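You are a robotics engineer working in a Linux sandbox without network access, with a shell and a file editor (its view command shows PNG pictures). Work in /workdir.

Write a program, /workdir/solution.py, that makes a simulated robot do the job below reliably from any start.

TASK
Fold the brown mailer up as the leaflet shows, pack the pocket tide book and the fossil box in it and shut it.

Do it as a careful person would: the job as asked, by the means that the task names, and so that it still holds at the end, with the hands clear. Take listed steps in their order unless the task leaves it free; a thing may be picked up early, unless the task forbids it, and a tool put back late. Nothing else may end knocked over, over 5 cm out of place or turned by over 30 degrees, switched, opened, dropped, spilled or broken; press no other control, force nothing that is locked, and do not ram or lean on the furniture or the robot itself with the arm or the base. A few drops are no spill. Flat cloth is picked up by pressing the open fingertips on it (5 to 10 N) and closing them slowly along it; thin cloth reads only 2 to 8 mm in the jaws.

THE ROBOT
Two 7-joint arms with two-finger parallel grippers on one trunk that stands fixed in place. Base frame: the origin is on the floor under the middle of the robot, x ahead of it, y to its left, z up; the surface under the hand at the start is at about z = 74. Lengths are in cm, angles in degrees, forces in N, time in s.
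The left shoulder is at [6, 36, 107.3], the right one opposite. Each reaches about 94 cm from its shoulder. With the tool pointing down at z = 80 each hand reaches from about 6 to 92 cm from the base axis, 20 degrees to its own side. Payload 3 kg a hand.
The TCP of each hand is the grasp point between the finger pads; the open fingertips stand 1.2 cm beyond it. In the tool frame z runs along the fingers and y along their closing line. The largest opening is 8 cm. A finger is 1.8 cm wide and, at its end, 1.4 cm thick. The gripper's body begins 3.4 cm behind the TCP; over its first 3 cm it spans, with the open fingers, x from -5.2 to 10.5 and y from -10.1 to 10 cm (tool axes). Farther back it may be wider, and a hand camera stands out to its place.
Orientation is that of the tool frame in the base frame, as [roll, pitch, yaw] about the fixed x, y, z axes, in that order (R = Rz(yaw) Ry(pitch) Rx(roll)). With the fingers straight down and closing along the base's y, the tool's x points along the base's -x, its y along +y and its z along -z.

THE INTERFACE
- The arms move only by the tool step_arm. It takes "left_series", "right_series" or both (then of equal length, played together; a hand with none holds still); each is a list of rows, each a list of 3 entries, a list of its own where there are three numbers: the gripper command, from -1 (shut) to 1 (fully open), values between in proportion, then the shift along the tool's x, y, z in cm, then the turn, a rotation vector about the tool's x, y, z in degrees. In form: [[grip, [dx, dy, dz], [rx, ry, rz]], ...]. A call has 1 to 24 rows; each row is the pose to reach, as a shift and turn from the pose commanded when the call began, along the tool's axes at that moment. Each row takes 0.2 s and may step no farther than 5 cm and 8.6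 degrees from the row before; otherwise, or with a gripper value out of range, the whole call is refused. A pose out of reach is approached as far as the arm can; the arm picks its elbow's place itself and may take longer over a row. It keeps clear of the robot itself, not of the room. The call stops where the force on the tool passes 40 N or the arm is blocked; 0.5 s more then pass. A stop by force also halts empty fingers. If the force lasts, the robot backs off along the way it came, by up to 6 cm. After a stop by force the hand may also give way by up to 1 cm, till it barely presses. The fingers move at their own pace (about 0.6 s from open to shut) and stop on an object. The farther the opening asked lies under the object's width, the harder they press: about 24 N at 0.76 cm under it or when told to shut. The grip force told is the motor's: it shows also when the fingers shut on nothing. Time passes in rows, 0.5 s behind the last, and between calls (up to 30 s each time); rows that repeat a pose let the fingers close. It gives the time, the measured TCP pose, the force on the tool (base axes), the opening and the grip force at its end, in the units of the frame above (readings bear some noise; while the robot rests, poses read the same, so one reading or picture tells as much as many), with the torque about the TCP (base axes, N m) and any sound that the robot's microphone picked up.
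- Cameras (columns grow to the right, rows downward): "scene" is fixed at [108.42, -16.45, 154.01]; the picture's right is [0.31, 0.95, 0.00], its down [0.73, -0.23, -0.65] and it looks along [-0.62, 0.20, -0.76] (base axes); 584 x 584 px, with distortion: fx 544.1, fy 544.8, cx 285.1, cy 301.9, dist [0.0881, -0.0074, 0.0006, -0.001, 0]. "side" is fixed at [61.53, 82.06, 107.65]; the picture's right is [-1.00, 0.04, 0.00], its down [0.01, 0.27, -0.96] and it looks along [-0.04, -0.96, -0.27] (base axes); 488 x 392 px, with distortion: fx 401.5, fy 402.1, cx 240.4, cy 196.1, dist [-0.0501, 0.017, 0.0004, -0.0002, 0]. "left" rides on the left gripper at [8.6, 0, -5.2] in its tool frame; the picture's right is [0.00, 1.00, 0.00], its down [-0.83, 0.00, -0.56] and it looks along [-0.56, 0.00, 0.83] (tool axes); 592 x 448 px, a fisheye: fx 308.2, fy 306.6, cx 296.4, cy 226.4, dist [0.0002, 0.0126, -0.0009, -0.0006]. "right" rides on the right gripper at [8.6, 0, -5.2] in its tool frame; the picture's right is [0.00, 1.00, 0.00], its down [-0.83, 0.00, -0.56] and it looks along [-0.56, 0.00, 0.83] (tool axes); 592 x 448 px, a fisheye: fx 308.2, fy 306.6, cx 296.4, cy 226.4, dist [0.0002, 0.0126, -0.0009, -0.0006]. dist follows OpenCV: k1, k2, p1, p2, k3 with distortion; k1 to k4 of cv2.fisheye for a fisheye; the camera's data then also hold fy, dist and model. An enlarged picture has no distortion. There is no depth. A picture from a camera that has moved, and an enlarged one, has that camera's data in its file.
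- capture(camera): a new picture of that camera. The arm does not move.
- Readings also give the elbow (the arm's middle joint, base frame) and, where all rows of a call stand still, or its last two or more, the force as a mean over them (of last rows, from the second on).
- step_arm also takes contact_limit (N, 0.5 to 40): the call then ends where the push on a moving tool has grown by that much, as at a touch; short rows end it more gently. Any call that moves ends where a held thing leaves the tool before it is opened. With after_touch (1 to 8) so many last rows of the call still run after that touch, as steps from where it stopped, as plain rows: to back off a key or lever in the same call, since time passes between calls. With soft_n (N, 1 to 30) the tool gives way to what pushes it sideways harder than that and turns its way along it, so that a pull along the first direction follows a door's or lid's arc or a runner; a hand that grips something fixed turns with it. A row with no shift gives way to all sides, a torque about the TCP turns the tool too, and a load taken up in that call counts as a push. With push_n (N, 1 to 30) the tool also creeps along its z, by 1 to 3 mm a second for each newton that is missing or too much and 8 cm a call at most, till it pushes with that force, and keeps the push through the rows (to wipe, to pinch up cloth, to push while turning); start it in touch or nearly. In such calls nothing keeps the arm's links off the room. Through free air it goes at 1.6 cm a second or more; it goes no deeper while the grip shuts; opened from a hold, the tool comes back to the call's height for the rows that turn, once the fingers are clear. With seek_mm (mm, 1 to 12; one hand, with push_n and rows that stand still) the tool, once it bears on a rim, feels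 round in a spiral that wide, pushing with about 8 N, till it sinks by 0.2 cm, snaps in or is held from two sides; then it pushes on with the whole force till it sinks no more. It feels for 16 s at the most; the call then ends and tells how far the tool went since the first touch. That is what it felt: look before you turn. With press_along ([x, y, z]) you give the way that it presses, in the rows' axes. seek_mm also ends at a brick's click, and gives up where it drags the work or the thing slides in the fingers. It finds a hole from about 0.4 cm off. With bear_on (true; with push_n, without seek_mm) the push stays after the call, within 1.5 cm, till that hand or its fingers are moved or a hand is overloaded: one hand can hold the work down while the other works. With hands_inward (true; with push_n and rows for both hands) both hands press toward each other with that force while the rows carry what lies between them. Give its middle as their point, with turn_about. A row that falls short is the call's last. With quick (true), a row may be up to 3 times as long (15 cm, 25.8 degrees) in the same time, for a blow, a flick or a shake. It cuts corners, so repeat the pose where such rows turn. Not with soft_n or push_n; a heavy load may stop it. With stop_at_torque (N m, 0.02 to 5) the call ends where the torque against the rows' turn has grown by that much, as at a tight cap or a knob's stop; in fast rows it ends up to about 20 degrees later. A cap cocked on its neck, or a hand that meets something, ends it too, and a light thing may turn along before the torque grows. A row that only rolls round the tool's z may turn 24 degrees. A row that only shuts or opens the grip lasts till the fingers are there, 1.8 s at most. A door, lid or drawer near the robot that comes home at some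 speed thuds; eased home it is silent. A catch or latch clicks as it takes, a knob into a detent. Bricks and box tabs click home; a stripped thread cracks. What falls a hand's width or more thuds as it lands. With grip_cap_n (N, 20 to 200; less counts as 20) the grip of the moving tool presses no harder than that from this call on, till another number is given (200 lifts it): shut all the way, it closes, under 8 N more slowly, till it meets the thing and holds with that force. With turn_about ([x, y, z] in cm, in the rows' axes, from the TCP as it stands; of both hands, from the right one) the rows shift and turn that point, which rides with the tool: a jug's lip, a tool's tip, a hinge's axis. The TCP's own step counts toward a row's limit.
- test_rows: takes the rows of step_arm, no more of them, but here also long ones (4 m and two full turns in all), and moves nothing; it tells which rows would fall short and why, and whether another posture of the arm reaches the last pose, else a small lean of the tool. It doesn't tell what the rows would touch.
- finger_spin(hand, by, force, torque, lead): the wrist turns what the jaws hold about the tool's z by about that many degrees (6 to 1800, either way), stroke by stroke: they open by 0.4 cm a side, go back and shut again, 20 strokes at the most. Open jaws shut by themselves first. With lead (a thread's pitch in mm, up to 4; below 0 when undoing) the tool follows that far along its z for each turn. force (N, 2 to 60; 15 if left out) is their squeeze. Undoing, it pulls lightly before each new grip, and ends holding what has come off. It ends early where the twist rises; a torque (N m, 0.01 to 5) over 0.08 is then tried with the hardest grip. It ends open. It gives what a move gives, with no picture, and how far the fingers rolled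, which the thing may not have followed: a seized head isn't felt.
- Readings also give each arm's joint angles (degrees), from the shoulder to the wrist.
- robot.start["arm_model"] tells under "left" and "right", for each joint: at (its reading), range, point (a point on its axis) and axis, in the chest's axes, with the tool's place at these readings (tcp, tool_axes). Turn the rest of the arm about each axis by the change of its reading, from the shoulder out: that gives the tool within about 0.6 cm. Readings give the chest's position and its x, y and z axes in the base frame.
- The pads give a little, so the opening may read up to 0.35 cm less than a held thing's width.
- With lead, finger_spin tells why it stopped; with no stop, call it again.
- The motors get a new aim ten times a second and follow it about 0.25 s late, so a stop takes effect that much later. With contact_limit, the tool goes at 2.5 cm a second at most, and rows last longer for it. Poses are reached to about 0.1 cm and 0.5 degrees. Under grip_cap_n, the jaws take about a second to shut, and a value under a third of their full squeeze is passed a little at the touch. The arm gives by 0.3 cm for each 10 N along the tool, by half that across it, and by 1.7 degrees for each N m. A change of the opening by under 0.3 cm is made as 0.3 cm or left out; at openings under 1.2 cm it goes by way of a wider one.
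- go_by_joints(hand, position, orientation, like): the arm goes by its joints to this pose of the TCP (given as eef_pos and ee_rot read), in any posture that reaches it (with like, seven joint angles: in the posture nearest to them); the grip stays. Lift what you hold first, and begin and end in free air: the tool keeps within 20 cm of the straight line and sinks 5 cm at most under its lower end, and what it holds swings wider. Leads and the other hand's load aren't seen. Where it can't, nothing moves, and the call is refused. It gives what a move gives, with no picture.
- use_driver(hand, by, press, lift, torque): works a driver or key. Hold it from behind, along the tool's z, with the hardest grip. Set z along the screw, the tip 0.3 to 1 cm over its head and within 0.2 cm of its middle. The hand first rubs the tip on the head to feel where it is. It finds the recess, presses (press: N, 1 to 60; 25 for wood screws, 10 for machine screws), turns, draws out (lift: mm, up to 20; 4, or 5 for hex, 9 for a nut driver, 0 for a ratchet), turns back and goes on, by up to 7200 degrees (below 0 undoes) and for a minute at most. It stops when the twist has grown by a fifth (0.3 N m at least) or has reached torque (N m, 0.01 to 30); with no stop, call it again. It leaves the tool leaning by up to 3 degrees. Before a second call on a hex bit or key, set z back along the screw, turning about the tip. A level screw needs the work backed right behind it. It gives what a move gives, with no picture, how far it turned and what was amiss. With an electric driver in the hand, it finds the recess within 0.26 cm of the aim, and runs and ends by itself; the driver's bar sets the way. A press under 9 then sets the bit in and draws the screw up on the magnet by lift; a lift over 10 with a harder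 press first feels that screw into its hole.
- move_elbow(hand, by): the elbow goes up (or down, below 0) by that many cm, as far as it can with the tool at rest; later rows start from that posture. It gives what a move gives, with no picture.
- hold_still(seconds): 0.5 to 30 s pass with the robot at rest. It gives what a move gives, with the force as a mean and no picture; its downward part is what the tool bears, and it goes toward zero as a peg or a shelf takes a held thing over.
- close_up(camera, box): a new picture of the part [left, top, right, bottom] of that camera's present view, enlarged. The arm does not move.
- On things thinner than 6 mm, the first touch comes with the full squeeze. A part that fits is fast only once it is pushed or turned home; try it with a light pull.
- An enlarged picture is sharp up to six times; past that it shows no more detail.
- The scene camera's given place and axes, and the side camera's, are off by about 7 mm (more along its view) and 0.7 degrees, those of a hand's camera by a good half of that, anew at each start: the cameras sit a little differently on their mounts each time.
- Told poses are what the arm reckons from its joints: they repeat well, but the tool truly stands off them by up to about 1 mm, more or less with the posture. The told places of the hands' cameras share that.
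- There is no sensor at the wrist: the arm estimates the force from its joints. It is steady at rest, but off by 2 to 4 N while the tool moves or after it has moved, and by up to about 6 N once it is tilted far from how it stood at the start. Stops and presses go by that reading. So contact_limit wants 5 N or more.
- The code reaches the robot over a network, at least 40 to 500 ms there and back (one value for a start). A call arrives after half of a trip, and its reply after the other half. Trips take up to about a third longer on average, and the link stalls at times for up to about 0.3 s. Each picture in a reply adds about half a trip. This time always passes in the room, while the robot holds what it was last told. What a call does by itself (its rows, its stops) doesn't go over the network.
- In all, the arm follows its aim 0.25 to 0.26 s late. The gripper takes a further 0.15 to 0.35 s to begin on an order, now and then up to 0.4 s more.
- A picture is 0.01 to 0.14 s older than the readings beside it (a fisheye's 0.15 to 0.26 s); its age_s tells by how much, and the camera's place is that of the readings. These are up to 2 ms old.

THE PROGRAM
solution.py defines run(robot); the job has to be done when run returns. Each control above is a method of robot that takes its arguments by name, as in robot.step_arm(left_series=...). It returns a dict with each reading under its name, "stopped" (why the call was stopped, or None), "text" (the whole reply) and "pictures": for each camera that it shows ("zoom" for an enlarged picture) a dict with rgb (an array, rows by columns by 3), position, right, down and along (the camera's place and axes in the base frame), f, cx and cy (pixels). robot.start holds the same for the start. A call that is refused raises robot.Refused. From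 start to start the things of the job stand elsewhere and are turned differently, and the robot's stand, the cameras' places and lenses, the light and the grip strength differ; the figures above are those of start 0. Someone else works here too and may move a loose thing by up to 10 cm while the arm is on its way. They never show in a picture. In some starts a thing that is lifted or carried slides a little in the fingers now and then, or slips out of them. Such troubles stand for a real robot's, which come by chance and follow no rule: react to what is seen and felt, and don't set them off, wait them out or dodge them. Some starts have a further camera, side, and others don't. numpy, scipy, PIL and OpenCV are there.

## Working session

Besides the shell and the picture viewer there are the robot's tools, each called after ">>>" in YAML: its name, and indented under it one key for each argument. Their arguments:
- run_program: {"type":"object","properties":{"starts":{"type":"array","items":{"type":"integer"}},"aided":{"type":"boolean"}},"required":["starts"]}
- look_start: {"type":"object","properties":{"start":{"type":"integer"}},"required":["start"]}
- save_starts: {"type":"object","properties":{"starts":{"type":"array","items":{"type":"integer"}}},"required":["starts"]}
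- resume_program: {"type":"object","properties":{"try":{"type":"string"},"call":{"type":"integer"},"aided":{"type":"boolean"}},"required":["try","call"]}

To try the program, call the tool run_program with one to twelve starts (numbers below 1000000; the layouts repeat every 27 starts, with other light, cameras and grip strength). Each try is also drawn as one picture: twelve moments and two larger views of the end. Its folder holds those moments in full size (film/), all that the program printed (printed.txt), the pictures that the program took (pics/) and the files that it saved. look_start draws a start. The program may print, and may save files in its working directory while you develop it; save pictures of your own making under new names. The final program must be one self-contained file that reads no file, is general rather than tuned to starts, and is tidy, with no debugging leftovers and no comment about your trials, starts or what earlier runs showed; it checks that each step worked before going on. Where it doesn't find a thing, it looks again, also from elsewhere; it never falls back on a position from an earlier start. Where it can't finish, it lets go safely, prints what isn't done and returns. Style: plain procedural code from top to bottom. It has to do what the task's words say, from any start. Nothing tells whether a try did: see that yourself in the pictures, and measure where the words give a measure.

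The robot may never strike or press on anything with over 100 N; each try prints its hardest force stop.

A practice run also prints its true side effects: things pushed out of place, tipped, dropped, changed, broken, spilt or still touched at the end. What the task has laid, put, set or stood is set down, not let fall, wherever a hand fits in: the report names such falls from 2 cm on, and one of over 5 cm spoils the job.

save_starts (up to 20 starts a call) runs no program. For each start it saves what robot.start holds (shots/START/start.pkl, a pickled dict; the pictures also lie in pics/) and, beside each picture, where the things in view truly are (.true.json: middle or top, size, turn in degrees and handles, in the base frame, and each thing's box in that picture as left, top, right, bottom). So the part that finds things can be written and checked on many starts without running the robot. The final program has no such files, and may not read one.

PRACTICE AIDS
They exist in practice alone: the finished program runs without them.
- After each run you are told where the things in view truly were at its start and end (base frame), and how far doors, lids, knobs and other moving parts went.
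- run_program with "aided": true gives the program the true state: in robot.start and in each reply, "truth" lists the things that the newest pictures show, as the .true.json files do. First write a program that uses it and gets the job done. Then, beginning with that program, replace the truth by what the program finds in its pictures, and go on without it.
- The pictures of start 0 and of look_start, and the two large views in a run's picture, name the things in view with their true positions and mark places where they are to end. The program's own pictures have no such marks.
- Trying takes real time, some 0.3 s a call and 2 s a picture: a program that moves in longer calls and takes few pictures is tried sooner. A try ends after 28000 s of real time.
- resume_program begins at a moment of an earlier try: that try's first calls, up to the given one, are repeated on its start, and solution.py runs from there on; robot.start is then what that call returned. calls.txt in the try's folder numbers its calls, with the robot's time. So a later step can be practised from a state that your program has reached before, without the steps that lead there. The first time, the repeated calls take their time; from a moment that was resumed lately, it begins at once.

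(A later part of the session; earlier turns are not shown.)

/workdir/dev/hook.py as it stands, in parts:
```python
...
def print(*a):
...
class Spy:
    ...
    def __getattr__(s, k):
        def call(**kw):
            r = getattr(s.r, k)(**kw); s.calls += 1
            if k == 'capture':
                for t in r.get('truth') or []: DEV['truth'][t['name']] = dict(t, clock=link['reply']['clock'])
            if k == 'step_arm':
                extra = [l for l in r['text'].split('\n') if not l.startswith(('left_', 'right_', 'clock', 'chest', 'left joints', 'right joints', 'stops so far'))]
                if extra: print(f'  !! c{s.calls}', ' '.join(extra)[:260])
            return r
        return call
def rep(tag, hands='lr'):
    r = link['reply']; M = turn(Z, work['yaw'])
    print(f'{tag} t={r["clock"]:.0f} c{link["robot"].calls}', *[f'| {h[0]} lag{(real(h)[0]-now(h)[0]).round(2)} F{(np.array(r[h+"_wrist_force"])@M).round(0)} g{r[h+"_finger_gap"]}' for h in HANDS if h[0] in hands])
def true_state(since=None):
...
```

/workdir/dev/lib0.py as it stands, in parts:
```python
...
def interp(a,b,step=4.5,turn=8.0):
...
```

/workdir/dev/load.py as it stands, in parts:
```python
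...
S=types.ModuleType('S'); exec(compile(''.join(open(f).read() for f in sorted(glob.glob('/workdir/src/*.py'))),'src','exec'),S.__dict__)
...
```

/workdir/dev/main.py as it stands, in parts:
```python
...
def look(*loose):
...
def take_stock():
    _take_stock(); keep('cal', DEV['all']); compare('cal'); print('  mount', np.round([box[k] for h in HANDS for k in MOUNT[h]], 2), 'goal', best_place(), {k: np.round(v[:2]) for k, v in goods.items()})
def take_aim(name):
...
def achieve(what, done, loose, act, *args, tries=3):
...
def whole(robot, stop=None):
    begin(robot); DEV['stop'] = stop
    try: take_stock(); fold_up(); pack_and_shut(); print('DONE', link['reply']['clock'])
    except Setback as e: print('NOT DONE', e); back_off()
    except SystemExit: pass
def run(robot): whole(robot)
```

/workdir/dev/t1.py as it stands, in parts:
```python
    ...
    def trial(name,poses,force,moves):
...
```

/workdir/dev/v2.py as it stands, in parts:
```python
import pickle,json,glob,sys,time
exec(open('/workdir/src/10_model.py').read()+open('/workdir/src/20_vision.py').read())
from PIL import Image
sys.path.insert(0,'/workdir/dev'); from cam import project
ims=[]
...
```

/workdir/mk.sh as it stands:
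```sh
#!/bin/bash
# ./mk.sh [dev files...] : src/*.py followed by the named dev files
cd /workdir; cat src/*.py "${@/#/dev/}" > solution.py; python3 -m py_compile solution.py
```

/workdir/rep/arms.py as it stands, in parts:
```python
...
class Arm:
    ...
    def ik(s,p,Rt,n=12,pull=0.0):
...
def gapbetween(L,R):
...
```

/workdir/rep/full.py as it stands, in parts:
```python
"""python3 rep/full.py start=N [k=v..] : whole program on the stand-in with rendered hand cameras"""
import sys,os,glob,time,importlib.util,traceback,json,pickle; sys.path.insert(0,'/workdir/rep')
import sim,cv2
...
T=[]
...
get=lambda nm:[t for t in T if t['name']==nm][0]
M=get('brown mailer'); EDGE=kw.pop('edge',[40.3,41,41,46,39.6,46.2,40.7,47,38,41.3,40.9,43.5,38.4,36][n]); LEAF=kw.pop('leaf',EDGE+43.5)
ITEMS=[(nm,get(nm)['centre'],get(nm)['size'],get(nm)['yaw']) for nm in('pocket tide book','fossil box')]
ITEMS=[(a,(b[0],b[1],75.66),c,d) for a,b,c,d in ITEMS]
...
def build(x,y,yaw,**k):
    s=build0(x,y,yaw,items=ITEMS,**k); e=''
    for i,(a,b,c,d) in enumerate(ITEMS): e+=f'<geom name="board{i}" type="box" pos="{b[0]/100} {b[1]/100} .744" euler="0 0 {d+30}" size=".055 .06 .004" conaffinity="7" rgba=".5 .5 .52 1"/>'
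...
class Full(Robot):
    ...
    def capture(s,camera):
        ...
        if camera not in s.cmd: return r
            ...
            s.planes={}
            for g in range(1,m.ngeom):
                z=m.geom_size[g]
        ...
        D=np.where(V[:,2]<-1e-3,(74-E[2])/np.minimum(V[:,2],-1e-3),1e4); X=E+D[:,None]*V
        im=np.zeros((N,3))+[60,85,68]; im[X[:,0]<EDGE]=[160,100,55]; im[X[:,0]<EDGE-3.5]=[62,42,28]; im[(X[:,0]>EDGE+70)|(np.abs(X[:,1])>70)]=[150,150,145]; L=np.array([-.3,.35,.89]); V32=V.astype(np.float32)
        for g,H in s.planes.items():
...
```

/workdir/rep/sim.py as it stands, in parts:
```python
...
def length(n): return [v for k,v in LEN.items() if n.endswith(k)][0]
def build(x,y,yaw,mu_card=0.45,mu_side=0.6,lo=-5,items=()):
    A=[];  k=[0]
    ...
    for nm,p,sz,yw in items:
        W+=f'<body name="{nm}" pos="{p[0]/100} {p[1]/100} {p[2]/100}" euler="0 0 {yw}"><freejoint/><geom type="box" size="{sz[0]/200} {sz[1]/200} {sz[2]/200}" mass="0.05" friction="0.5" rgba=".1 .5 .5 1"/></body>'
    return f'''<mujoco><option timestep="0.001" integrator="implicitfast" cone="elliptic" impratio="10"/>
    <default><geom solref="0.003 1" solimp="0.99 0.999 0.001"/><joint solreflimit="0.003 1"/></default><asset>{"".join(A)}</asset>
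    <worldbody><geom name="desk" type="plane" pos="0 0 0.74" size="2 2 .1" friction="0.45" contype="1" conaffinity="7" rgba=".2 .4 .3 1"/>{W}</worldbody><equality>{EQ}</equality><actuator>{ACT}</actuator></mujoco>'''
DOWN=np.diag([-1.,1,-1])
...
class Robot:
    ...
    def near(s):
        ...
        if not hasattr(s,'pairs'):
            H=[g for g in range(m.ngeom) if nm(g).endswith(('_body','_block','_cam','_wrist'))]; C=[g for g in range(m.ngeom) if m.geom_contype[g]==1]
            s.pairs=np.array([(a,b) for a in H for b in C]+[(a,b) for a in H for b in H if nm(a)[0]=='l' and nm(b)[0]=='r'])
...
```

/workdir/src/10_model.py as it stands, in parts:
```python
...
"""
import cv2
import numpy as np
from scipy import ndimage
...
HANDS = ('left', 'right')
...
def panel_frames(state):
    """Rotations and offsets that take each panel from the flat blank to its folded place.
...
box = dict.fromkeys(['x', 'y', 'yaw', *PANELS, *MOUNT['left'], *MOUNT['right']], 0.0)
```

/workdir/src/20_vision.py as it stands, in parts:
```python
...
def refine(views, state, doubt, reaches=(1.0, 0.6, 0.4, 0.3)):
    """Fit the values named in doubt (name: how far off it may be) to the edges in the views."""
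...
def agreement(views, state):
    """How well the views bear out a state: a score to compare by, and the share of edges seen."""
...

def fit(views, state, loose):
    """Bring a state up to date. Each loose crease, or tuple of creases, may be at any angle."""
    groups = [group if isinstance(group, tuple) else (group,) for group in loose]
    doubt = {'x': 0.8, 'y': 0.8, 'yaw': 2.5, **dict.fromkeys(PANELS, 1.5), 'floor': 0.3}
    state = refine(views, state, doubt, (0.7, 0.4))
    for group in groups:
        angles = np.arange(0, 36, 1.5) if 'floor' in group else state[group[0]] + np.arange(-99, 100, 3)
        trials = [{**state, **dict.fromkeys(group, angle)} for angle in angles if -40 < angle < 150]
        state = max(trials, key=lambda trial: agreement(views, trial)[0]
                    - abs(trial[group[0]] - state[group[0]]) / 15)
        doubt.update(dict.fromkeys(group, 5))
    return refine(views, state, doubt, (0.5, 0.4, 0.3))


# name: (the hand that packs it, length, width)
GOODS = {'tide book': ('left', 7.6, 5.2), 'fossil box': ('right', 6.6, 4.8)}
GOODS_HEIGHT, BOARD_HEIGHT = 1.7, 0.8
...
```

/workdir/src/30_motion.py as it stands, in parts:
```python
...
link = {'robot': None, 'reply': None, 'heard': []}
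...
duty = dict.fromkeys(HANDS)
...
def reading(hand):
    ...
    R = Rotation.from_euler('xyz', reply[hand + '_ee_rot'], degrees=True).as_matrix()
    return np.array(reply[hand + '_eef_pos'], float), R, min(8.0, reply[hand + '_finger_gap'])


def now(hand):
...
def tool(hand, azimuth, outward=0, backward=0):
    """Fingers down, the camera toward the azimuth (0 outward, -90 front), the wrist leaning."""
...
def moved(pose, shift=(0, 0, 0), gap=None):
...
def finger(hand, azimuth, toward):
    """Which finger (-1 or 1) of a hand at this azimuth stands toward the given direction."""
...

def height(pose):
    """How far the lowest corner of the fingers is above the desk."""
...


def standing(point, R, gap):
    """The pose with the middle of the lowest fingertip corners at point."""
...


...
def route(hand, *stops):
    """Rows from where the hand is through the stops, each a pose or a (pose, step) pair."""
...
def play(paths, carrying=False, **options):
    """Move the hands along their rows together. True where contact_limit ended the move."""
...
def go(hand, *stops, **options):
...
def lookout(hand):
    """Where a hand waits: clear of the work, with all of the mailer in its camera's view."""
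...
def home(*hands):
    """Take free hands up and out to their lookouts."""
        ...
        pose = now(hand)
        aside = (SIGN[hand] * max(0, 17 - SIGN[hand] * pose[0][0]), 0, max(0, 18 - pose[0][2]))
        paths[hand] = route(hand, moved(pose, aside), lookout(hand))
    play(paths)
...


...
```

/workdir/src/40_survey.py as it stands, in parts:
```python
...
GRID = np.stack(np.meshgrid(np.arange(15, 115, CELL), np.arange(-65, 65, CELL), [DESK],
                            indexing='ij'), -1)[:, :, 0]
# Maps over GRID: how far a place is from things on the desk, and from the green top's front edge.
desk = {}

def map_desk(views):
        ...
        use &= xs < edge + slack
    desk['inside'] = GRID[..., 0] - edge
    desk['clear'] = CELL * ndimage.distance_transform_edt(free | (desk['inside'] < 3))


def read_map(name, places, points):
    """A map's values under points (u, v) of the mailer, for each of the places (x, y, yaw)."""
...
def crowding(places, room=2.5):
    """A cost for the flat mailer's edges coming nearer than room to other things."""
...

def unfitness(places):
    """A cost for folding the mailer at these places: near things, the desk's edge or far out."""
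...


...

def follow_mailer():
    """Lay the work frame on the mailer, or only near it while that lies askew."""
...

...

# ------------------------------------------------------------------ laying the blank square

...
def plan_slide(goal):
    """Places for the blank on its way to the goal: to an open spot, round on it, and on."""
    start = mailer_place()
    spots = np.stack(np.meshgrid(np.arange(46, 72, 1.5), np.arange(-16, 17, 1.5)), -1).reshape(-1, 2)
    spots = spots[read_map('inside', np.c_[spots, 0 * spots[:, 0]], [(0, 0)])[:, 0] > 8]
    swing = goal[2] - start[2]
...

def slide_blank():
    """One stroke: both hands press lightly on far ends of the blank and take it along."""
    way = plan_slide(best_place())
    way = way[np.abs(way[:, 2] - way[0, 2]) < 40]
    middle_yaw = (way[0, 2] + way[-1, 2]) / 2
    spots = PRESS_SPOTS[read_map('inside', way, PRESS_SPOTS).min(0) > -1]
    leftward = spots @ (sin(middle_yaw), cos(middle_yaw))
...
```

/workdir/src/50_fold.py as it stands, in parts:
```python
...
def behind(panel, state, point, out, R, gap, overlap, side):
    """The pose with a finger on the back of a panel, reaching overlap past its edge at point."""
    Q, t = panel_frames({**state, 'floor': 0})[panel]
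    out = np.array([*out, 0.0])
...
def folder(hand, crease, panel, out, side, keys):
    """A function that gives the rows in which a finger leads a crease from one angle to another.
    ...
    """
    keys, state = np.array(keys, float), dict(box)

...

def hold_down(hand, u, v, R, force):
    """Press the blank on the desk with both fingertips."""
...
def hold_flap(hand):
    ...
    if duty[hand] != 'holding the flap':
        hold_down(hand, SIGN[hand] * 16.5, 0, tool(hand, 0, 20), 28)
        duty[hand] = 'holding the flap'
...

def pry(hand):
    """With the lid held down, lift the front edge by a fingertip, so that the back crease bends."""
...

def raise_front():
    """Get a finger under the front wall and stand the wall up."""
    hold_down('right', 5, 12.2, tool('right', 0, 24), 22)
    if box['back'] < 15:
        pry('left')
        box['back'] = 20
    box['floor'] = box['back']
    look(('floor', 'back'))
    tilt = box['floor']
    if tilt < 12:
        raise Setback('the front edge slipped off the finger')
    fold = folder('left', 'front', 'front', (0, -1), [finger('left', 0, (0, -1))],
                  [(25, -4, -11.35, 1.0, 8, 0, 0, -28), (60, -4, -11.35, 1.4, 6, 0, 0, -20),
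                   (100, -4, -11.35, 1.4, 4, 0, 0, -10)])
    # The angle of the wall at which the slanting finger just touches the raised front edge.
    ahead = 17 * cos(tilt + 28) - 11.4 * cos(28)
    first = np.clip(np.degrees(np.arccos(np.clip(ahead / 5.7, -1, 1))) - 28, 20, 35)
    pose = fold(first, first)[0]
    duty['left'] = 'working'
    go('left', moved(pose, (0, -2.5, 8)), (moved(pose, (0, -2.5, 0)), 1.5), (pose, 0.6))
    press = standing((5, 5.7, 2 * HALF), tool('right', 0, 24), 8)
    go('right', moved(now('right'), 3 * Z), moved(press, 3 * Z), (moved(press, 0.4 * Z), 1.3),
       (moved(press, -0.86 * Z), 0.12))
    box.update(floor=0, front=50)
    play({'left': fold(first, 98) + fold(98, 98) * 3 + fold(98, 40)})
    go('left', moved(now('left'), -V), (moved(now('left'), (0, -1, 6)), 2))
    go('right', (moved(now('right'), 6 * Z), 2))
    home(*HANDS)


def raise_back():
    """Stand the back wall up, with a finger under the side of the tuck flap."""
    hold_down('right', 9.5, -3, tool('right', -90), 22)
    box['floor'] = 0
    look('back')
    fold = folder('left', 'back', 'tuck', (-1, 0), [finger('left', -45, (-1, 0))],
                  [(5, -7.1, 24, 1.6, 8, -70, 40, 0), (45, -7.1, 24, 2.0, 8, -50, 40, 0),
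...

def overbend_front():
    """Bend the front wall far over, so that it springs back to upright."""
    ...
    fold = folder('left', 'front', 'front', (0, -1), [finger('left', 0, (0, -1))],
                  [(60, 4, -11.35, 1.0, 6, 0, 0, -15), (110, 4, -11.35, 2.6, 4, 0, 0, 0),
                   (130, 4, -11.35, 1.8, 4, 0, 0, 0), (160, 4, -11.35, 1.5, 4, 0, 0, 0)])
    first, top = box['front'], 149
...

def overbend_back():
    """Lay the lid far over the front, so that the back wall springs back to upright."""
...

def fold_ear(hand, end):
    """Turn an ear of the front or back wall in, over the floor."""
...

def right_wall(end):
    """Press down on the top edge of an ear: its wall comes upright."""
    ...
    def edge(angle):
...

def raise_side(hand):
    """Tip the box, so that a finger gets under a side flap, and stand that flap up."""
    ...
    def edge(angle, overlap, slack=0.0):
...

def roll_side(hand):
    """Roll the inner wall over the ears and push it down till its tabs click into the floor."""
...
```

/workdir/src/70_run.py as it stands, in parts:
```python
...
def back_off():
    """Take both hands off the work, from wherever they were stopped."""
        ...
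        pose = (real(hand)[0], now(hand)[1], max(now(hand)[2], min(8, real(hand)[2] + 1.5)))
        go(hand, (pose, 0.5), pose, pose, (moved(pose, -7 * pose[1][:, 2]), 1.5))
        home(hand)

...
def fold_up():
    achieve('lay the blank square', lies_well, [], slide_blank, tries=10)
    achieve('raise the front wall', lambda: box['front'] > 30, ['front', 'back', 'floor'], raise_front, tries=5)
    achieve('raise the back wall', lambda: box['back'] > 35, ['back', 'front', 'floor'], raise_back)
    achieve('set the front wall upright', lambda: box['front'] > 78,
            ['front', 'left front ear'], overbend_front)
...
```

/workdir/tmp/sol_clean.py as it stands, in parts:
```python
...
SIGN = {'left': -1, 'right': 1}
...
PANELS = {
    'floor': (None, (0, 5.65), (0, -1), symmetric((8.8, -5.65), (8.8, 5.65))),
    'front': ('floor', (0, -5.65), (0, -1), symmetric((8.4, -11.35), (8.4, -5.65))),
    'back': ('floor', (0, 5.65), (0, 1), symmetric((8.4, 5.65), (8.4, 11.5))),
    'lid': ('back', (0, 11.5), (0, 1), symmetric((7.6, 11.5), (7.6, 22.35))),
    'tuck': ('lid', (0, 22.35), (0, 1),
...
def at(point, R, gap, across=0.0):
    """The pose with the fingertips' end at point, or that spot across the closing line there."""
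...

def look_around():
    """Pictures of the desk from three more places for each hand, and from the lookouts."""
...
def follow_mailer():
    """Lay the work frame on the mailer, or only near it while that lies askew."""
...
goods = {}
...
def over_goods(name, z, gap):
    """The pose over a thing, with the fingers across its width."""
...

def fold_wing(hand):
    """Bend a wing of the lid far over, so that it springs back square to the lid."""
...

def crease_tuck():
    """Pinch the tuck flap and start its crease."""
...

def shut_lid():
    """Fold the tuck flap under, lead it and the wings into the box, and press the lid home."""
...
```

```bash
cd /workdir; python3 - <<'E'
p='rep/sim.py'; s=open(p).read()
s=s.replace("lo=-5,items=()):","lo=-5,items=(),edge=20):")
s=s.replace("""s+=f'<geom type="mesh" mesh="m{k[0]}" density="180\"""","""s+=f'<geom type="mesh" contype="{17 if "front" in n else 9}" mesh="m{k[0]}" density="180\"""")
s=s.replace("""<freejoint/><geom type="box" size="{sz[0]""","""<freejoint/><geom type="box" contype="9" size="{sz[0]""")
s=s.replace("""friction="0.45" contype="1" conaffinity="7" rgba=".2 .4 .3 1"/>{W}""","""friction="0.45" contype="0" conaffinity="8" rgba=".2 .4 .3 1"/><geom name="deskbox" type="box" pos="{edge/100+.5} 0 0.72" size=".5 1 .02" friction="0.45" contype="0" conaffinity="22"/>{W}""")
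s=s.replace("C=[g for g in range(m.ngeom) if m.geom_contype[g]==1]","C=[g for g in range(m.ngeom) if m.geom_contype[g]&1 or g==1]")
s=s.replace("for g in range(1,m.ngeom):","for g in range(2,m.ngeom):")
open(p,'w').write(s)
p='rep/full.py'; s=open(p).read()
s=s.replace("items=ITEMS,**k)","items=ITEMS,edge=EDGE-3,**k)").replace("[40.3,41,41,46,","[35.75,40.75,41,46,").replace("X[:,0]<EDGE-3.5","X[:,0]<EDGE-3").replace("for g in range(1,m.ngeom):","for g in range(2,m.ngeom):")
open(p,'w').write(s)

p='src/40_survey.py'; s=open(p).read()
s=s.replace("""# Maps over GRID: how far a place is from things on the desk, and from the green top's front edge.
desk = {}""","""BORDER = 3.25  # the wooden rim round the green top
# Maps over GRID: how far a place is from things on the desk, and from the desk's front edge.
desk = {}""")
s=s.replace("desk['inside'] = GRID[..., 0] - edge\n","desk['inside'] = GRID[..., 0] - edge + BORDER\n").replace("(desk['inside'] < 3))","(desk['inside'] < 6))")
a=s.index("def unfitness"); b=s.index("def follow_mailer")
s=s[:a]+'''def unfitness(places, jutting):
    """A cost for working on the blank at these places, with its front wall jutting out or not."""
    x, y, yaw = np.moveaxis(np.asarray(places, float), -1, 0)
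    beside = read_map('clear', places, [(-22, -2), (-22, 2), (22, -2), (22, 2)]).min(-1)
    margin = read_map('inside', places, [(0, -5.65)])[..., 0]
    depth = (margin - 1.3) ** 2 if jutting else (3.5 - margin).clip(0) ** 2 + ((x - 48) / 3) ** 2
    return (crowding(places) + 0.3 * (4 - beside).clip(0) ** 2 + depth
            + (y / 10) ** 2 + ((yaw + 90) / 6) ** 2)


def mailer_place():
    return np.array([box['x'], box['y'], box['yaw']])


def best_place(jutting):
    places = np.stack(np.meshgrid(np.arange(34, 62, 0.5), np.arange(-16, 17, 1.0),
                                  np.arange(-100, -79, 2.0)), -1).reshape(-1, 3)
    return places[unfitness(places, jutting).argmin()]


def lies_well(jutting):
    return unfitness(mailer_place(), jutting) < unfitness(best_place(jutting), jutting) + 1.5


'''+s[b:]
s=s.replace("np.arange(46, 72, 1.5)","np.arange(42, 72, 1.5)").replace("[(0, 0)])[:, 0] > 8]","[(0, 0)])[:, 0] > 11]")
s=s.replace("def slide_blank():","def slide_blank(jutting):").replace("plan_slide(best_place())","plan_slide(best_place(jutting))").replace("PRESS_SPOTS).min(0) > -1]","PRESS_SPOTS).min(0) > 2]")
s=s.replace("# ------------------------------------------------------------------ laying the blank square","# ------------------------------------------------------------------ sliding the blank")
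open(p,'w').write(s)

p='src/50_fold.py'; s=open(p).read()
s=s.replace("panel_frames({**state, 'floor': 0})[panel]","panel_frames(state)[panel]")
a=s.index("    keys, state = np.array(keys, float), dict(box)"); b=s.index("def hold_down")
s=s[:a]+'''    keys, state = np.array(keys, float), {**box, 'floor': 0}

    def pose(angle):
        u, v, overlap, gap, *lean = (np.interp(angle, keys[:, 0], key) for key in keys.T[1:])
        return behind(panel, {**state, crease: angle}, (u, v), out, tool(hand, *lean), gap, overlap, side)

    def rows(start, end):
        return [pose(angle) for angle in np.linspace(start, end, int(np.ceil(abs(end - start) / 5)) + 1)]
    return rows


'''+s[b:]
a=s.index("def pry(hand)"); b=s.index("def raise_back")
s=s[:a]+'''def raise_front():
    """Get a finger under the front wall, where it juts over the desk's edge, and stand it up."""
    hold_down('right', 5, 5.7, tool('right', 0, 24), 22)
    fold = folder('left', 'front', 'front', (0, -1), [finger('left', 0, (0, -1))],
                  [(0, -4, -11.35, 1.3, 8, 0, 0, -35), (25, -4, -11.35, 1.3, 8, 0, 0, -30),
                   (60, -4, -11.35, 1.4, 6, 0, 0, -20), (100, -4, -11.35, 1.4, 4, 0, 0, -10)])
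    first = box['front'] - 4
    pose = fold(first, first)[0]
    duty['left'] = 'working'
    go('left', moved(pose, (0, -2.5, 9)), (moved(pose, -2.5 * V), 1.5), (pose, 0.6))
    box['front'] = 47
    play({'left': fold(first, 98) + fold(98, 98) * 3 + fold(98, 40)})
    go('left', moved(now('left'), -V), (moved(now('left'), (0, -1, 6)), 2))
    go('right', (moved(now('right'), 6 * Z), 2))
    home(*HANDS)


def start_back():
    """With the back wall held down, lift the floor by the front wall: the back crease starts."""
    hold_down('right', 5, 12.2, tool('right', 0, 24), 22)
    fold = folder('left', 'floor', 'front', (0, -1), [finger('left', 0, (0, -1))],
                  [(0, -5, -11.35, 1.5, 5, 0, 0, -28), (60, -5, -11.35, 2.2, 4, 0, 0, -28)])
    pose = fold(0, 0)[0]
    duty['left'] = 'working'
    go('left', moved(pose, (0, -2.5, 9)), (moved(pose, -2.5 * V), 1.5), (pose, 0.6))
    box['back'] = 23
    play({'left': fold(0, 55) + fold(55, 55) * 6 + fold(55, 24)})
    go('right', (moved(now('right'), 6 * Z), 2))
    home('right')
    play({'left': fold(24, 0)})
    go('left', moved(now('left'), -V), (moved(now('left'), (0, -1, 6)), 2))
    home('left')


'''+s[b:]
s=s.replace("""    box['floor'] = 0
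    look('back')
    fold = folder('left', 'back', 'tuck', (-1, 0)""","""    fold = folder('left', 'back', 'tuck', (-1, 0)""")
open(p,'w').write(s)

p='src/30_motion.py'; s=open(p).read()
a=s.index("def height(pose)"); b=s.index("def standing")
s=s[:a]+s[b:]
open(p,'w').write(s)

p='src/70_run.py'; s=open(p).read()
a=s.index("    achieve('lay the blank square'"); b=s.index("    achieve('set the front wall upright'")
s=s[:a]+'''    achieve("slide the blank over the desk's edge", lambda: lies_well(True), [], slide_blank, True, tries=10)
    achieve('raise the front wall', lambda: box['front'] > 32, ['front'], raise_front)
    achieve('slide the blank back', lambda: lies_well(False), [], slide_blank, False, tries=5)
    achieve('start the back crease', lambda: box['back'] > 14, ['back', 'front'], start_back)
    achieve('raise the back wall', lambda: box['back'] > 35, ['back'], raise_back)
'''+s[b:]
s=s.replace("""        go(hand, (pose, 0.5), pose, pose, (moved(pose, -7 * pose[1][:, 2]), 1.5))
        home(hand)""","""        with suppress(Setback):
            go(hand, (pose, 0.5), pose, pose, (moved(pose, -7 * pose[1][:, 2]), 1.5))
        with suppress(Setback):
            home(hand)
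        if duty[hand] != 'looking':
            go(hand, lookout(hand))
            duty[hand] = 'looking'""")
open(p,'w').write(s)
p='src/10_model.py'; s=open(p).read()
s=s.replace('import cv2\n','from contextlib import suppress\n\nimport cv2\n')
open(p,'w').write(s)
p='dev/main.py'; s=open(p).read()
s=s.replace("best_place()","best_place(True), best_place(False)")
s=s.replace("    except Setback as e: print('NOT DONE', e); back_off()\n    except SystemExit: pass","    except Setback as e:\n        print('NOT DONE', e)\n        with suppress(Setback): back_off()\n    except SystemExit: pass\n    except Exception:\n        import traceback; print(traceback.format_exc()[-700:])")
open(p,'w').write(s)
E
grep -n "height(" src/*.py; ./mk.sh hook.py main.py
(timeout 570 python3 rep/full.py start=0 "out='a'" &  timeout 570 python3 rep/full.py start=3 edge=48 "out='b'"; wait); cut -c1-200 tmp/a/log.txt tmp/b/log.txt
```

```text
  [0 t12 cal] (49.6,3.9,-98) e(-0.17,-0.06,-0.4)  q0.99
  mount [ 0.08  0.13 -0.26  0.07  0.13 -0.26 -0.04  0.01 -0.02 -0.39 -0.01 -0.4 ] goal [ 39.5   0.  -90. ] [ 48.   3. -90.] {'tide book': array([64., 28.])}
> slide the blank over the desk's edge c18 t=14
  !! c24 HIT reach left 0.3
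  [1 t31 lr] (41.5,0.8,-90) e(-0.14,-0.12,-0.5)  q0.99
> slide the blank over the desk's edge c30 t=31
  [2 t44 lr] (40.1,0.3,-89) e(-0.12,-0.11,-0.5)  q0.99
> raise the front wall c41 t=44
  [3 t47 l] (40.1,0.3,-89) e(-0.06,-0.04,-0.4)  q0.97
  !! c45 HIT reach right 0.2
  !! c46 HIT reach left 0.6
  !! c48 HIT near right_body~front wall 0.5, near right_body~right front ear 0.6
  !! c51 HIT reach left 4.9
  [4 t68 lr] (40.2,0.3,-90) e(-0.10,-0.11,-0.5) f=50(-1) q0.75
> slide the blank back c54 t=68
  [5 t84 lr] (46.5,2.6,-90) e(-0.13,-0.14,-0.5)  q0.75
> start the back crease c65 t=84
  [6 t86 l] (46.5,2.6,-90) e(-0.07,-0.05,-0.4)  q0.76
  !! c71 HIT near right_body~floor 0.0, near right_body~right outer wall 0.5, floor~right_body 4.2
  !! c72 HIT near right_body~floor 0.0, near right_body~right outer wall 0.6
  !! c77 HIT reach left 4.9
  [7 t109 lr] (48.0,2.4,-93) e(-0.07,-0.14,-0.5) fl=14(-14) f=32(+18) b=14(-15) q0.58 BAD
> start the back crease c80 t=109
  [8 t111 l] (48.0,2.4,-93) e(-0.06,-0.08,-0.5)  q0.73
  !! c86 HIT near right_body~floor 0.1, floor~right_body 2.5, near right_body~right outer wall 0.5
  !! c87 HIT near right_body~floor 0.1, near right_body~right outer wall 0.5, floor~right_body 0.3
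  !! c90 HIT near left_body~front wall 0.0
  !! c92 HIT reach left 3.6
  [9 t134 lr] (47.9,2.4,-93) e(-0.10,-0.14,-0.4) fl=0(+14) f=50(+83) b=18(+12) q0.51 BAD
> raise the back wall c95 t=134
  [10 t138 l] (47.9,2.4,-93) e(-0.07,-0.05,-0.5)  q0.73
  !! c101 HIT arms 1.9
  !! c102 HIT arms 0.9, near left_body~tuck flap 0.3
  !! c103 HIT near left_body~tuck flap 0.3
  [11 t160 lr] (48.0,2.4,-93) e(-0.14,-0.13,-0.4) b=44(-0) q0.61
> set the front wall upright c108 t=160
  [12 t162 l] (48.0,2.4,-93) e(-0.06,-0.08,-0.4)  q0.61
  [13 t167 l] (48.0,2.4,-93) e(-0.06,-0.08,-0.4)  q0.56
  !! c116 HIT arms -2.1
  !! c117 HIT arms -1.6
  !! c118 HIT arms -1.5
  !! c119 HIT arms -1.5
  !! c121 HIT arms -2.1
  !! c122 HIT arms 0.4
  [14 t188 l] (50.5,1.9,-101) e(-0.58,0.31,-0.3) f=72(+76) LfE=-2(-7) RfE=-2(-13) q0.59 BAD
> set the front wall upright c125 t=188
  !! c126 HIT arms 0.3
  !! c127 HIT arms -1.7
  !! c128 HIT arms -1.0
  !! c129 HIT arms -0.9
  !! c130 HIT arms -0.9
  !! c132 HIT arms -1.7
  !! c133 HIT arms 0.5
  [15 t207 l] (52.4,1.2,-107) e(-0.64,0.66,0.1) f=72(+59) Lo=0(+5) LfE=-2(+2) RfE=-2(-13) q0.58 BAD
> set the front wall upright c136 t=207
  !! c137 HIT arms 0.3
  !! c138 HIT arms -1.3
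  !! c139 HIT arms -0.4
  !! c140 HIT arms -0.3
  !! c141 HIT arms -0.3
  !! c143 HIT arms -1.3
  !! c144 HIT arms 0.5
  [16 t227 l] (54.1,0.4,-112) e(-0.56,0.78,-0.2) f=72(+77) Lo=0(+5) LfE=-2(-7) RfE=-2(-13) q0.56 BAD
NOT DONE could not set the front wall upright
sim 231s real 84s peak 35N
  [0 t12 cal] (70.6,2.3,84) e(-0.37,0.85,0.5) Li=4(-4) q0.97 BAD
  mount [-0.03  0.15 -0.22 -0.2  -0.36  0.31  0.9  -0.16  0.45  1.   -0.17  0.77] goal [ 51.5   0.  -90. ] [ 53.   1. -90.] {}
> slide the blank over the desk's edge c18 t=13
  [1 t33 lr] (70.4,2.5,85) e(-0.38,0.78,0.7)  q0.99 BAD
> slide the blank over the desk's edge c30 t=33
  [2 t52 lr] (70.0,6.5,88) e(-0.40,0.85,0.8)  q0.98 BAD
> slide the blank over the desk's edge c42 t=52
  [3 t71 lr] (67.7,2.3,58) e(-0.33,0.78,0.7)  q0.99 BAD
> slide the blank over the desk's edge c54 t=71
  [4 t91 lr] (63.2,-0.9,26) e(-0.32,0.77,0.6)  q0.99 BAD
> slide the blank over the desk's edge c66 t=91
  [5 t112 lr] (58.9,-3.3,-4) e(-0.29,0.75,0.8)  q0.99 BAD
> slide the blank over the desk's edge c78 t=112
  [6 t131 lr] (56.2,-2.7,-34) e(-0.32,0.70,0.8)  q0.99 BAD
> slide the blank over the desk's edge c90 t=131
  [7 t151 lr] (53.6,-0.8,-67) e(-0.47,0.70,0.4)  q0.98 BAD
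> slide the blank over the desk's edge c102 t=151
  [8 t167 lr] (52.1,-0.2,-86) e(-0.41,0.72,0.7)  q0.99 BAD
> raise the front wall c113 t=167
  [9 t170 l] (52.1,-0.2,-86) e(-0.44,0.79,0.5)  q0.97 BAD
  !! c119 HIT arms 1.5
  !! c120 HIT arms 0.0
  [10 t191 lr] (52.1,-0.2,-86) e(-0.36,0.69,0.5) f=48(-1) q0.75
> slide the blank back c126 t=191
  [11 t205 lr] (53.0,0.2,-90) e(-0.36,0.71,0.6)  q0.74 BAD
> start the back crease c137 t=205
  [12 t207 l] (53.0,0.2,-90) e(-0.39,0.74,0.4)  q0.73 BAD
  !! c143 HIT near right_body~floor 0.0, near right_body~right outer wall 0.6, floor~right_body 3.3
  !! c144 HIT near right_body~floor 0.1
  [13 t230 lr] (53.7,0.0,-91) e(-0.41,0.70,0.7) f=30(+1) b=10(-1) q0.75 BAD
> start the back crease c152 t=230
  [14 t232 l] (53.7,0.0,-91) e(-0.44,0.76,0.3)  q0.76 BAD
  !! c158 HIT near right_body~floor 0.1, floor~right_body 2.1, near right_body~right outer wall 0.6
  !! c159 HIT near right_body~floor 0.0, near right_body~right outer wall 0.6, floor~right_body 0.4
  !! c162 HIT near left_body~front wall 0.1
  [15 t255 lr] (53.7,0.0,-91) e(-0.37,0.70,0.6) f=48(-1) b=18(+0) q0.74 BAD
> raise the back wall c167 t=255
  [16 t259 l] (53.7,0.0,-91) e(-0.45,0.77,0.4)  q0.73 BAD
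  !! c174 HIT near left_body~tuck flap 0.4
  !! c175 HIT near left_body~tuck flap 0.4
  [17 t281 lr] (53.7,0.0,-92) e(-0.39,0.70,0.7) b=45(+1) q0.60 BAD
> set the front wall upright c180 t=281
  [18 t283 l] (53.7,0.0,-92) e(-0.47,0.78,0.3)  q0.59 BAD
  [19 t288 l] (53.7,0.0,-92) e(-0.47,0.77,0.4)  q0.54 BAD
  !! c187 HIT arms 0.9
  !! c188 HIT arms -0.7
  !! c189 HIT arms 1.4
  !! c190 HIT arms 1.5
  !! c191 HIT arms 1.6
  !! c193 HIT arms -0.7
  !! c194 HIT arms -0.1
  [20 t308 l] (56.0,-0.4,-98) e(-1.18,1.12,1.1) f=71(+77) LfE=-2(-4) RfE=-2(-13) q0.50 BAD
> set the front wall upright c197 t=308
  !! c198 HIT arms -0.0
  !! c199 HIT arms -0.1
  !! c204 HIT arms -0.1
  !! c205 HIT arms 0.0
  [21 t328 l] (58.7,-1.2,-107) e(-0.80,1.11,0.6) f=72(+68) LfE=-2(-5) RfE=-2(-13) q0.63 BAD
> set the front wall upright c208 t=328
  !! c209 HIT arms 0.8
  !! c210 HIT arms 0.7
  !! c215 HIT arms 0.7
  !! c216 HIT arms 0.8
  [22 t348 l] (61.2,-2.5,-115) e(-0.80,1.26,0.6) f=72(+77) Lo=-0(+4) LfE=-2(-4) RfE=-2(-13) RW=0(-4) q0.62 BAD
NOT DONE could not set the front wall upright
sim 352s real 131s peak 35N
```

```bash
cd /workdir; python3 - <<'E'
p='src/50_fold.py'; s=open(p).read()
s=s.replace("hold_down('right', 5, 12.2, tool('right', 0, 24), 22)","hold_down('right', 2.5, 7.8, tool('right', 90, 0, 14), 22)")
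s=s.replace("[(60, 4, -11.35, 1.0, 6, 0, 0, -15), (110, 4, -11.35, 2.6, 4, 0, 0, 0),\n                   (130, 4, -11.35, 1.8, 4, 0, 0, 0), (160, 4, -11.35, 1.5, 4, 0, 0, 0)]",
 "[(60, 3, -11.35, 1.0, 6, 0, 5, -15), (110, 3, -11.35, 2.6, 4, 0, 5, 0),\n                   (130, 3, -11.35, 1.8, 4, 0, 5, 0), (160, 3, -11.35, 1.5, 4, 0, 5, 0)]")
s=s.replace("tool(hand, 0, 20), 28)","tool(hand, 0, 24), 28)")
s=s.replace("hold_down('right', 5, 5.7, tool('right', 0, 24), 22)","hold_down('right', 6, 6.2, tool('right', 0, 24), 22)")
open(p,'w').write(s)
p='src/30_motion.py'; s=open(p).read()
s=s.replace("""        aside = (SIGN[hand] * max(0, 17 - SIGN[hand] * pose[0][0]), 0, max(0, 18 - pose[0][2]))
        paths[hand] = route(hand, moved(pose, aside), lookout(hand))""","""        aside = np.maximum(pose[0] * (SIGN[hand], 1, 1), (17, -7, 18)) * (SIGN[hand], 1, 1)
        paths[hand] = route(hand, (aside, *pose[1:]), lookout(hand))""")
open(p,'w').write(s)
p='src/20_vision.py'; s=open(p).read()
a=s.index("def fit(views"); b=s.index("# name: (the hand that packs it")
s=s[:a]+'''def fit(views, state, loose):
    """Bring a state up to date. The loose creases may be far from the angles expected."""
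    doubt = {'x': 0.8, 'y': 0.8, 'yaw': 2.5, **dict.fromkeys(PANELS, 1.5), 'floor': 0.3}
    state = refine(views, state, doubt, (0.7, 0.4))
    for name in loose:
        trials = [{**state, name: angle} for angle in np.arange(-30 if 'ear' in name else 0, 118, 3.0)]
        state = max(trials, key=lambda trial: agreement(views, trial)[0] - abs(trial[name] - state[name]) / 15)
        doubt[name] = 5
    return refine(views, state, doubt, (0.5, 0.4, 0.3))


'''+s[b:]
open(p,'w').write(s)
E
cat > rep/kin.py <<'E'
"""python3 rep/kin.py x y yaw : kinematics only (reach, arm clearance) through all the steps"""
import sys; sys.path[:0]=['/workdir/rep','/workdir/dev']
import arms,numpy as np
from load import S
from scipy.spatial.transform import Rotation as Rot
DOWN=np.diag([-1.,1,-1])
class K:
    def __init__(s):
        s.cmd={'left':(np.array([56.57,20.75,98.88]),DOWN),'right':(np.array([57.79,-16.18,103.24]),DOWN)}; s.g={'left':8,'right':8}; s.arm={h:arms.Arm(h) for h in s.cmd}; s.log=[]; s.n=0; s.rows=0
    def reply(s):
        r={'stopped':None,'text':'','heard':'click click'}
        for h,(p,R) in s.cmd.items(): r[h+'_eef_pos']=p; r[h+'_ee_rot']=Rot.from_matrix(R).as_euler('xyz',degrees=True); r[h+'_finger_gap']=max(s.g[h],s.held); r[h+'_wrist_force']=[0,0,0]
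        return r
    held=0
    def hold_still(s,seconds): return s.reply()
    def step_arm(s,left_series=None,right_series=None,**kw):
        ser={h:v for h,v in(('left',left_series),('right',right_series)) if v}; c=dict(s.cmd); s.n+=1; clear=99; bad={}
        for i in range(len(next(iter(ser.values())))):
            s.rows+=1
            for h,v in ser.items():
                p,R=c[h]; s.cmd[h]=(p+R@v[i][1],R@Rot.from_rotvec(v[i][2],degrees=True).as_matrix()); s.g[h]=4*v[i][0]+4
                for _ in range(2): e=s.arm[h].ik(*s.cmd[h],pull=0.03)
                if e[0]>0.2 or e[1]>1: bad[h]=max(bad.get(h,0),*e)
            clear=min(clear,arms.gapbetween(s.arm['left'],s.arm['right']))
        if clear<1.5: s.log.append(f'c{s.n} arms {clear:.1f}')
        s.log+=[f'c{s.n} reach {h} {e:.1f}' for h,e in bad.items()]
        return s.reply()
x,y,yaw=map(float,sys.argv[1:4]); xe=float(sys.argv[4]) if len(sys.argv)>4 else x; R=K(); S.link.update(robot=R,reply=R.reply()); S.aim.update({h:S.reading(h) for h in S.HANDS})
S.look=lambda *a:0; S.photograph=lambda *h:[None]*len(h); S.box.update(x=xe,y=y,yaw=yaw); S.follow_mailer(); S.home(*S.HANDS); R.log=[]
def aim(name): S.duty[S.GOODS[name][0]]='working'; S.go(S.GOODS[name][0],S.over_goods(name,14,8))
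S.take_aim=aim; S.spot_goods=lambda *a:None; S.goods.update({'tide book':(66,30,20,.8),'fossil box':(60,-35,-15,.8)})
def do(f,*a,held=0,**st):
    R.n=0; R.held=held; getattr(S,f)(*a); S.box.update({k.replace('_',' '):v for k,v in st.items()})
    if R.log: print(' ',f,*a,'|',', '.join(R.log))
    R.log=[]
print('==',x,y,yaw,xe)
do('look_around'); do('raise_front'); S.box['x']=x; S.follow_mailer(); S.home(*S.HANDS); do('start_back'); do('raise_back',back=38); do('overbend_front'); do('overbend_back')
for h in S.HANDS:
    for e in('back','front'): do('fold_ear',h,e)
S.box.update(back=70,front=72); do('release','left')
for e in('back','front'): do('right_wall',e)
for h in S.HANDS: do('raise_side',h,held=.25); do('roll_side',h,held=.25)
for n in S.GOODS: do('pack',n,held=S.GOODS[n][2])
for h in S.HANDS: do('fold_wing',h,held=.9)
do('crease_tuck',held=.9); do('shut_lid'); print('  rows',R.rows)
E
(for a in "47 0 -90 39" "47 -8 -96 39" "47 12 -84 39"; do python3 rep/kin.py $a; done > tmp/k1.txt 2>&1 & for a in "54 0 -90 52" "54 -8 -84 52" "54 12 -96 52"; do python3 rep/kin.py $a; done > tmp/k2.txt 2>&1; wait); cat tmp/k1.txt tmp/k2.txt | cut -c1-220
```

```text
== 47.0 0.0 -90.0 39.0
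  raise_front | c3 reach left 2.3, c8 reach left 7.9
  start_back | c4 arms 0.4, c5 arms 0.4
  fold_ear left front | c2 reach left 15.9
  fold_ear right front | c2 reach right 15.6
  rows 2139
== 47.0 -8.0 -96.0 39.0
  look_around | c1 reach right 2.6, c4 reach right 2.2
  raise_front | c1 reach right 1.5, c8 reach right 1.5
  start_back | c4 arms -0.9, c5 arms -0.9
  fold_ear left front | c2 reach left 6.8
  fold_ear right back | c6 reach right 2.9, c7 reach right 17.3, c8 reach right 17.3, c9 reach right 0.7, c10 reach right 24.5
  fold_ear right front | c1 reach right 18.1, c2 reach right 6.0, c3 reach right 10.1, c4 reach right 16.7, c5 reach right 16.7, c6 reach right 7.9, c7 reach right 24.5
  raise_side left | c1 reach right 14.3
  fold_wing left | c1 reach right 0.3
  fold_wing right | c4 reach right 0.9
  rows 2144
== 47.0 12.0 -84.0 39.0
  look_around | c1 reach left 2.9, c4 reach left 2.2
  raise_front | c3 reach left 53.9, c8 reach left 43.5
  start_back | c3 arms -3.4, c10 reach left 3.5
  fold_ear left front | c3 reach left 5.2
  fold_ear right front | c2 reach right 7.3
  fold_wing right | c5 reach left 2.0
  crease_tuck | c10 reach left 2.7
  rows 2147
== 54.0 0.0 -90.0 52.0
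  start_back | c4 arms 0.7, c5 arms 0.7
  fold_ear left front | c2 reach left 3.0
  fold_ear right front | c2 reach right 2.8
  rows 2132
== 54.0 -8.0 -84.0 52.0
  raise_front | c5 arms 1.0
  start_back | c4 arms -2.3, c5 arms -2.3
  raise_back | c4 arms 1.4, c5 arms 1.1
  overbend_back | c1 reach left 1.4, c8 reach left 54.1, c9 reach left 108.0
  fold_ear left back | c1 reach left 105.0, c2 reach left 102.7, c3 reach left 95.2, c4 reach left 91.6, c5 reach left 97.1, c6 arms -4.1, c6 reach left 113.7
  fold_ear left front | c1 arms -8.1, c1 reach left 116.0, c2 arms -5.3, c2 reach left 103.9, c3 arms -6.6, c3 reach left 91.2, c4 arms -6.3, c4 reach left 81.8, c5 arms -6.3, c5 reach left 81.0, c6 arms 1.2, c6 reach le
  fold_ear right back | c1 arms -5.1, c2 arms -0.3, c3 reach left 118.8, c4 reach left 118.5, c5 arms -3.6, c6 arms -5.6, c7 arms -5.8, c8 arms -5.8, c9 arms -5.7, c10 arms -3.1
  fold_ear right front | c2 arms -6.1, c3 arms -6.1, c4 arms -5.8, c5 arms -6.1, c6 arms -6.8, c7 arms -3.5
  release left | c1 reach left 109.9, c2 reach left 114.9
  right_wall back | c1 reach left 116.2, c2 reach left 92.6, c3 reach left 93.3, c4 reach left 116.2
  right_wall front | c1 reach left 114.0, c2 reach left 91.4, c3 reach left 86.6, c4 reach left 114.3
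  raise_side left | c1 arms -2.0, c2 arms -7.0, c3 arms -7.0, c4 arms -6.9, c5 arms -7.6, c5 reach left 125.7, c6 arms -6.2, c7 arms -6.3, c7 reach left 123.5, c8 arms -6.3, c8 reach left 119.8, c9 arms -6.5, c9 reach le
  roll_side left | c1 arms -8.2, c1 reach left 120.0, c2 arms -8.0, c2 reach left 116.9, c3 arms -7.0, c3 reach left 84.6, c4 arms -7.1, c4 reach left 79.6, c5 arms -6.7, c5 reach left 76.0, c6 arms -7.3, c6 reach left 7
  raise_side right | c1 reach left 128.6, c2 reach left 128.0, c3 reach left 123.6, c4 reach left 122.1, c6 reach left 129.0, c7 arms 0.9, c8 arms -5.5, c8 reach left 128.5, c9 arms -2.1, c10 arms -1.1
  roll_side right | c1 arms -1.1, c2 arms -1.9, c3 arms -5.3, c4 arms -5.9, c5 arms -4.5, c6 arms -4.6, c7 arms -4.8, c8 arms -4.9, c9 arms -5.1, c10 arms -5.0, c11 arms -3.8, c12 arms -3.8, c13 arms -3.8, c14 arms -3.8,
  pack tide book | c1 reach left 104.0, c2 reach left 86.0, c3 reach left 77.8, c4 reach left 92.4, c5 reach left 91.6, c6 reach left 70.0, c7 reach left 79.1, c8 reach left 105.7
  fold_wing left | c5 reach left 104.0, c6 reach left 96.1, c7 reach left 97.9, c8 reach left 98.2, c9 reach left 98.7, c10 reach left 103.6
  fold_wing right | c5 reach left 115.1, c6 reach left 113.7, c7 reach left 108.1, c8 reach left 106.4
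  crease_tuck | c7 reach left 104.9, c8 reach left 104.6, c9 reach left 105.7, c10 reach left 115.0
  rows 2138
== 54.0 12.0 -96.0 52.0
  raise_front | c3 reach left 12.0, c4 reach left 9.7, c8 reach left 5.8
  fold_ear right front | c2 reach right 4.4
  rows 2142
```

```bash
cd /workdir; python3 - <<'E'
p='src/50_fold.py'; s=open(p).read()
s=s.replace("hold_down('right', 2.5, 7.8, tool('right', 90, 0, 14), 22)","hold_down('right', 5, 7.8, tool('right', 90, 0, 14), 22)")
s=s.replace("[(0, -5, -11.35, 1.5, 5, 0, 0, -28), (60, -5, -11.35, 2.2, 4, 0, 0, -28)]","[(0, -5, -11.35, 1.5, 5, 0, 5, -25), (60, -5, -11.35, 2.2, 4, 0, 12, -20)]")
s=s.replace("[(0, -4, -11.35, 1.3, 8, 0, 0, -35), (25, -4, -11.35, 1.3, 8, 0, 0, -30),\n                   (60, -4, -11.35, 1.4, 6, 0, 0, -20), (100, -4, -11.35, 1.4, 4, 0, 0, -10)]",
 "[(0, -3, -11.35, 1.2, 8, 0, 0, -31), (25, -3, -11.35, 1.3, 8, 0, 0, -28),\n                   (60, -3, -11.35, 1.4, 6, 0, 4, -18), (100, -3, -11.35, 1.4, 4, 0, 8, -8)]")
s=s.replace("""    go('left', moved(pose, (0, -2.5, 9)), (moved(pose, -2.5 * V), 1.5), (pose, 0.6))
    box['front'] = 47""","""    go('left', at((-6, -10, 7), tool('left', 0, 0, -8), 8), (moved(pose, -2 * V), 1.5), (pose, 0.6))
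    box['front'] = 47""")
s=s.replace("""    go('left', moved(now('left'), -V), (moved(now('left'), (0, -1, 6)), 2))
    go('right', (moved(now('right'), 6 * Z), 2))
    home(*HANDS)""","""    go('left', moved(now('left'), -V), (at((-6, -10, 10), tool('left', 0), 8), 2))
    go('right', (moved(now('right'), 6 * Z), 2))
    home(*HANDS)""")
s=s.replace("""    go('left', moved(pose, (0, -2.5, 9)), (moved(pose, -2.5 * V), 1.5), (pose, 0.6))
    box['back'] = 23""","""    go('left', moved(pose, (0, -2, 6)), (moved(pose, -2 * V), 1.5), (pose, 0.6))
    box['back'] = 23""")
open(p,'w').write(s)
p='src/40_survey.py'; s=open(p).read()
s=s.replace("""    depth = (margin - 1.3) ** 2 if jutting else (3.5 - margin).clip(0) ** 2 + ((x - 48) / 3) ** 2
    return (crowding(places) + 0.3 * (4 - beside).clip(0) ** 2 + depth
            + (y / 10) ** 2 + ((yaw + 90) / 6) ** 2)""","""    depth = (margin - 1.5) ** 2 if jutting else (3.5 - margin).clip(0) ** 2 + ((x - 50) / 2.5) ** 2
    return (crowding(places) + 0.3 * (4 - beside).clip(0) ** 2 + depth
            + (y / 5) ** 2 + ((yaw + 90) / 5) ** 2)""")
open(p,'w').write(s)
p='dev/hook.py'; s=open(p).read()
s=s.replace("            if k == 'step_arm':\n","            if k == 'step_arm':\n                if 'left_joint angles' in r:\n                    with open('joints.txt', 'a') as f: f.write(repr([s.calls] + [list(map(float, r[h + w])) for h in HANDS for w in ('_eef_pos', '_ee_rot', '_joint angles', '_wrist_force')]) + '\\n')\n")
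open(p,'w').write(s)
E
./mk.sh hook.py main.py; for a in "50 0 -90 39.5" "54 -4 -86 52"; do python3 rep/kin.py $a | head -4 | cut -c1-200; done
```

```text
== 50.0 0.0 -90.0 39.5
  fold_ear left front | c2 reach left 8.7
  fold_ear right front | c2 reach right 8.5
  rows 2133
== 54.0 -4.0 -86.0 52.0
  overbend_back | c8 reach left 0.2
  fold_ear left front | c2 reach left 8.2
  rows 2126
```

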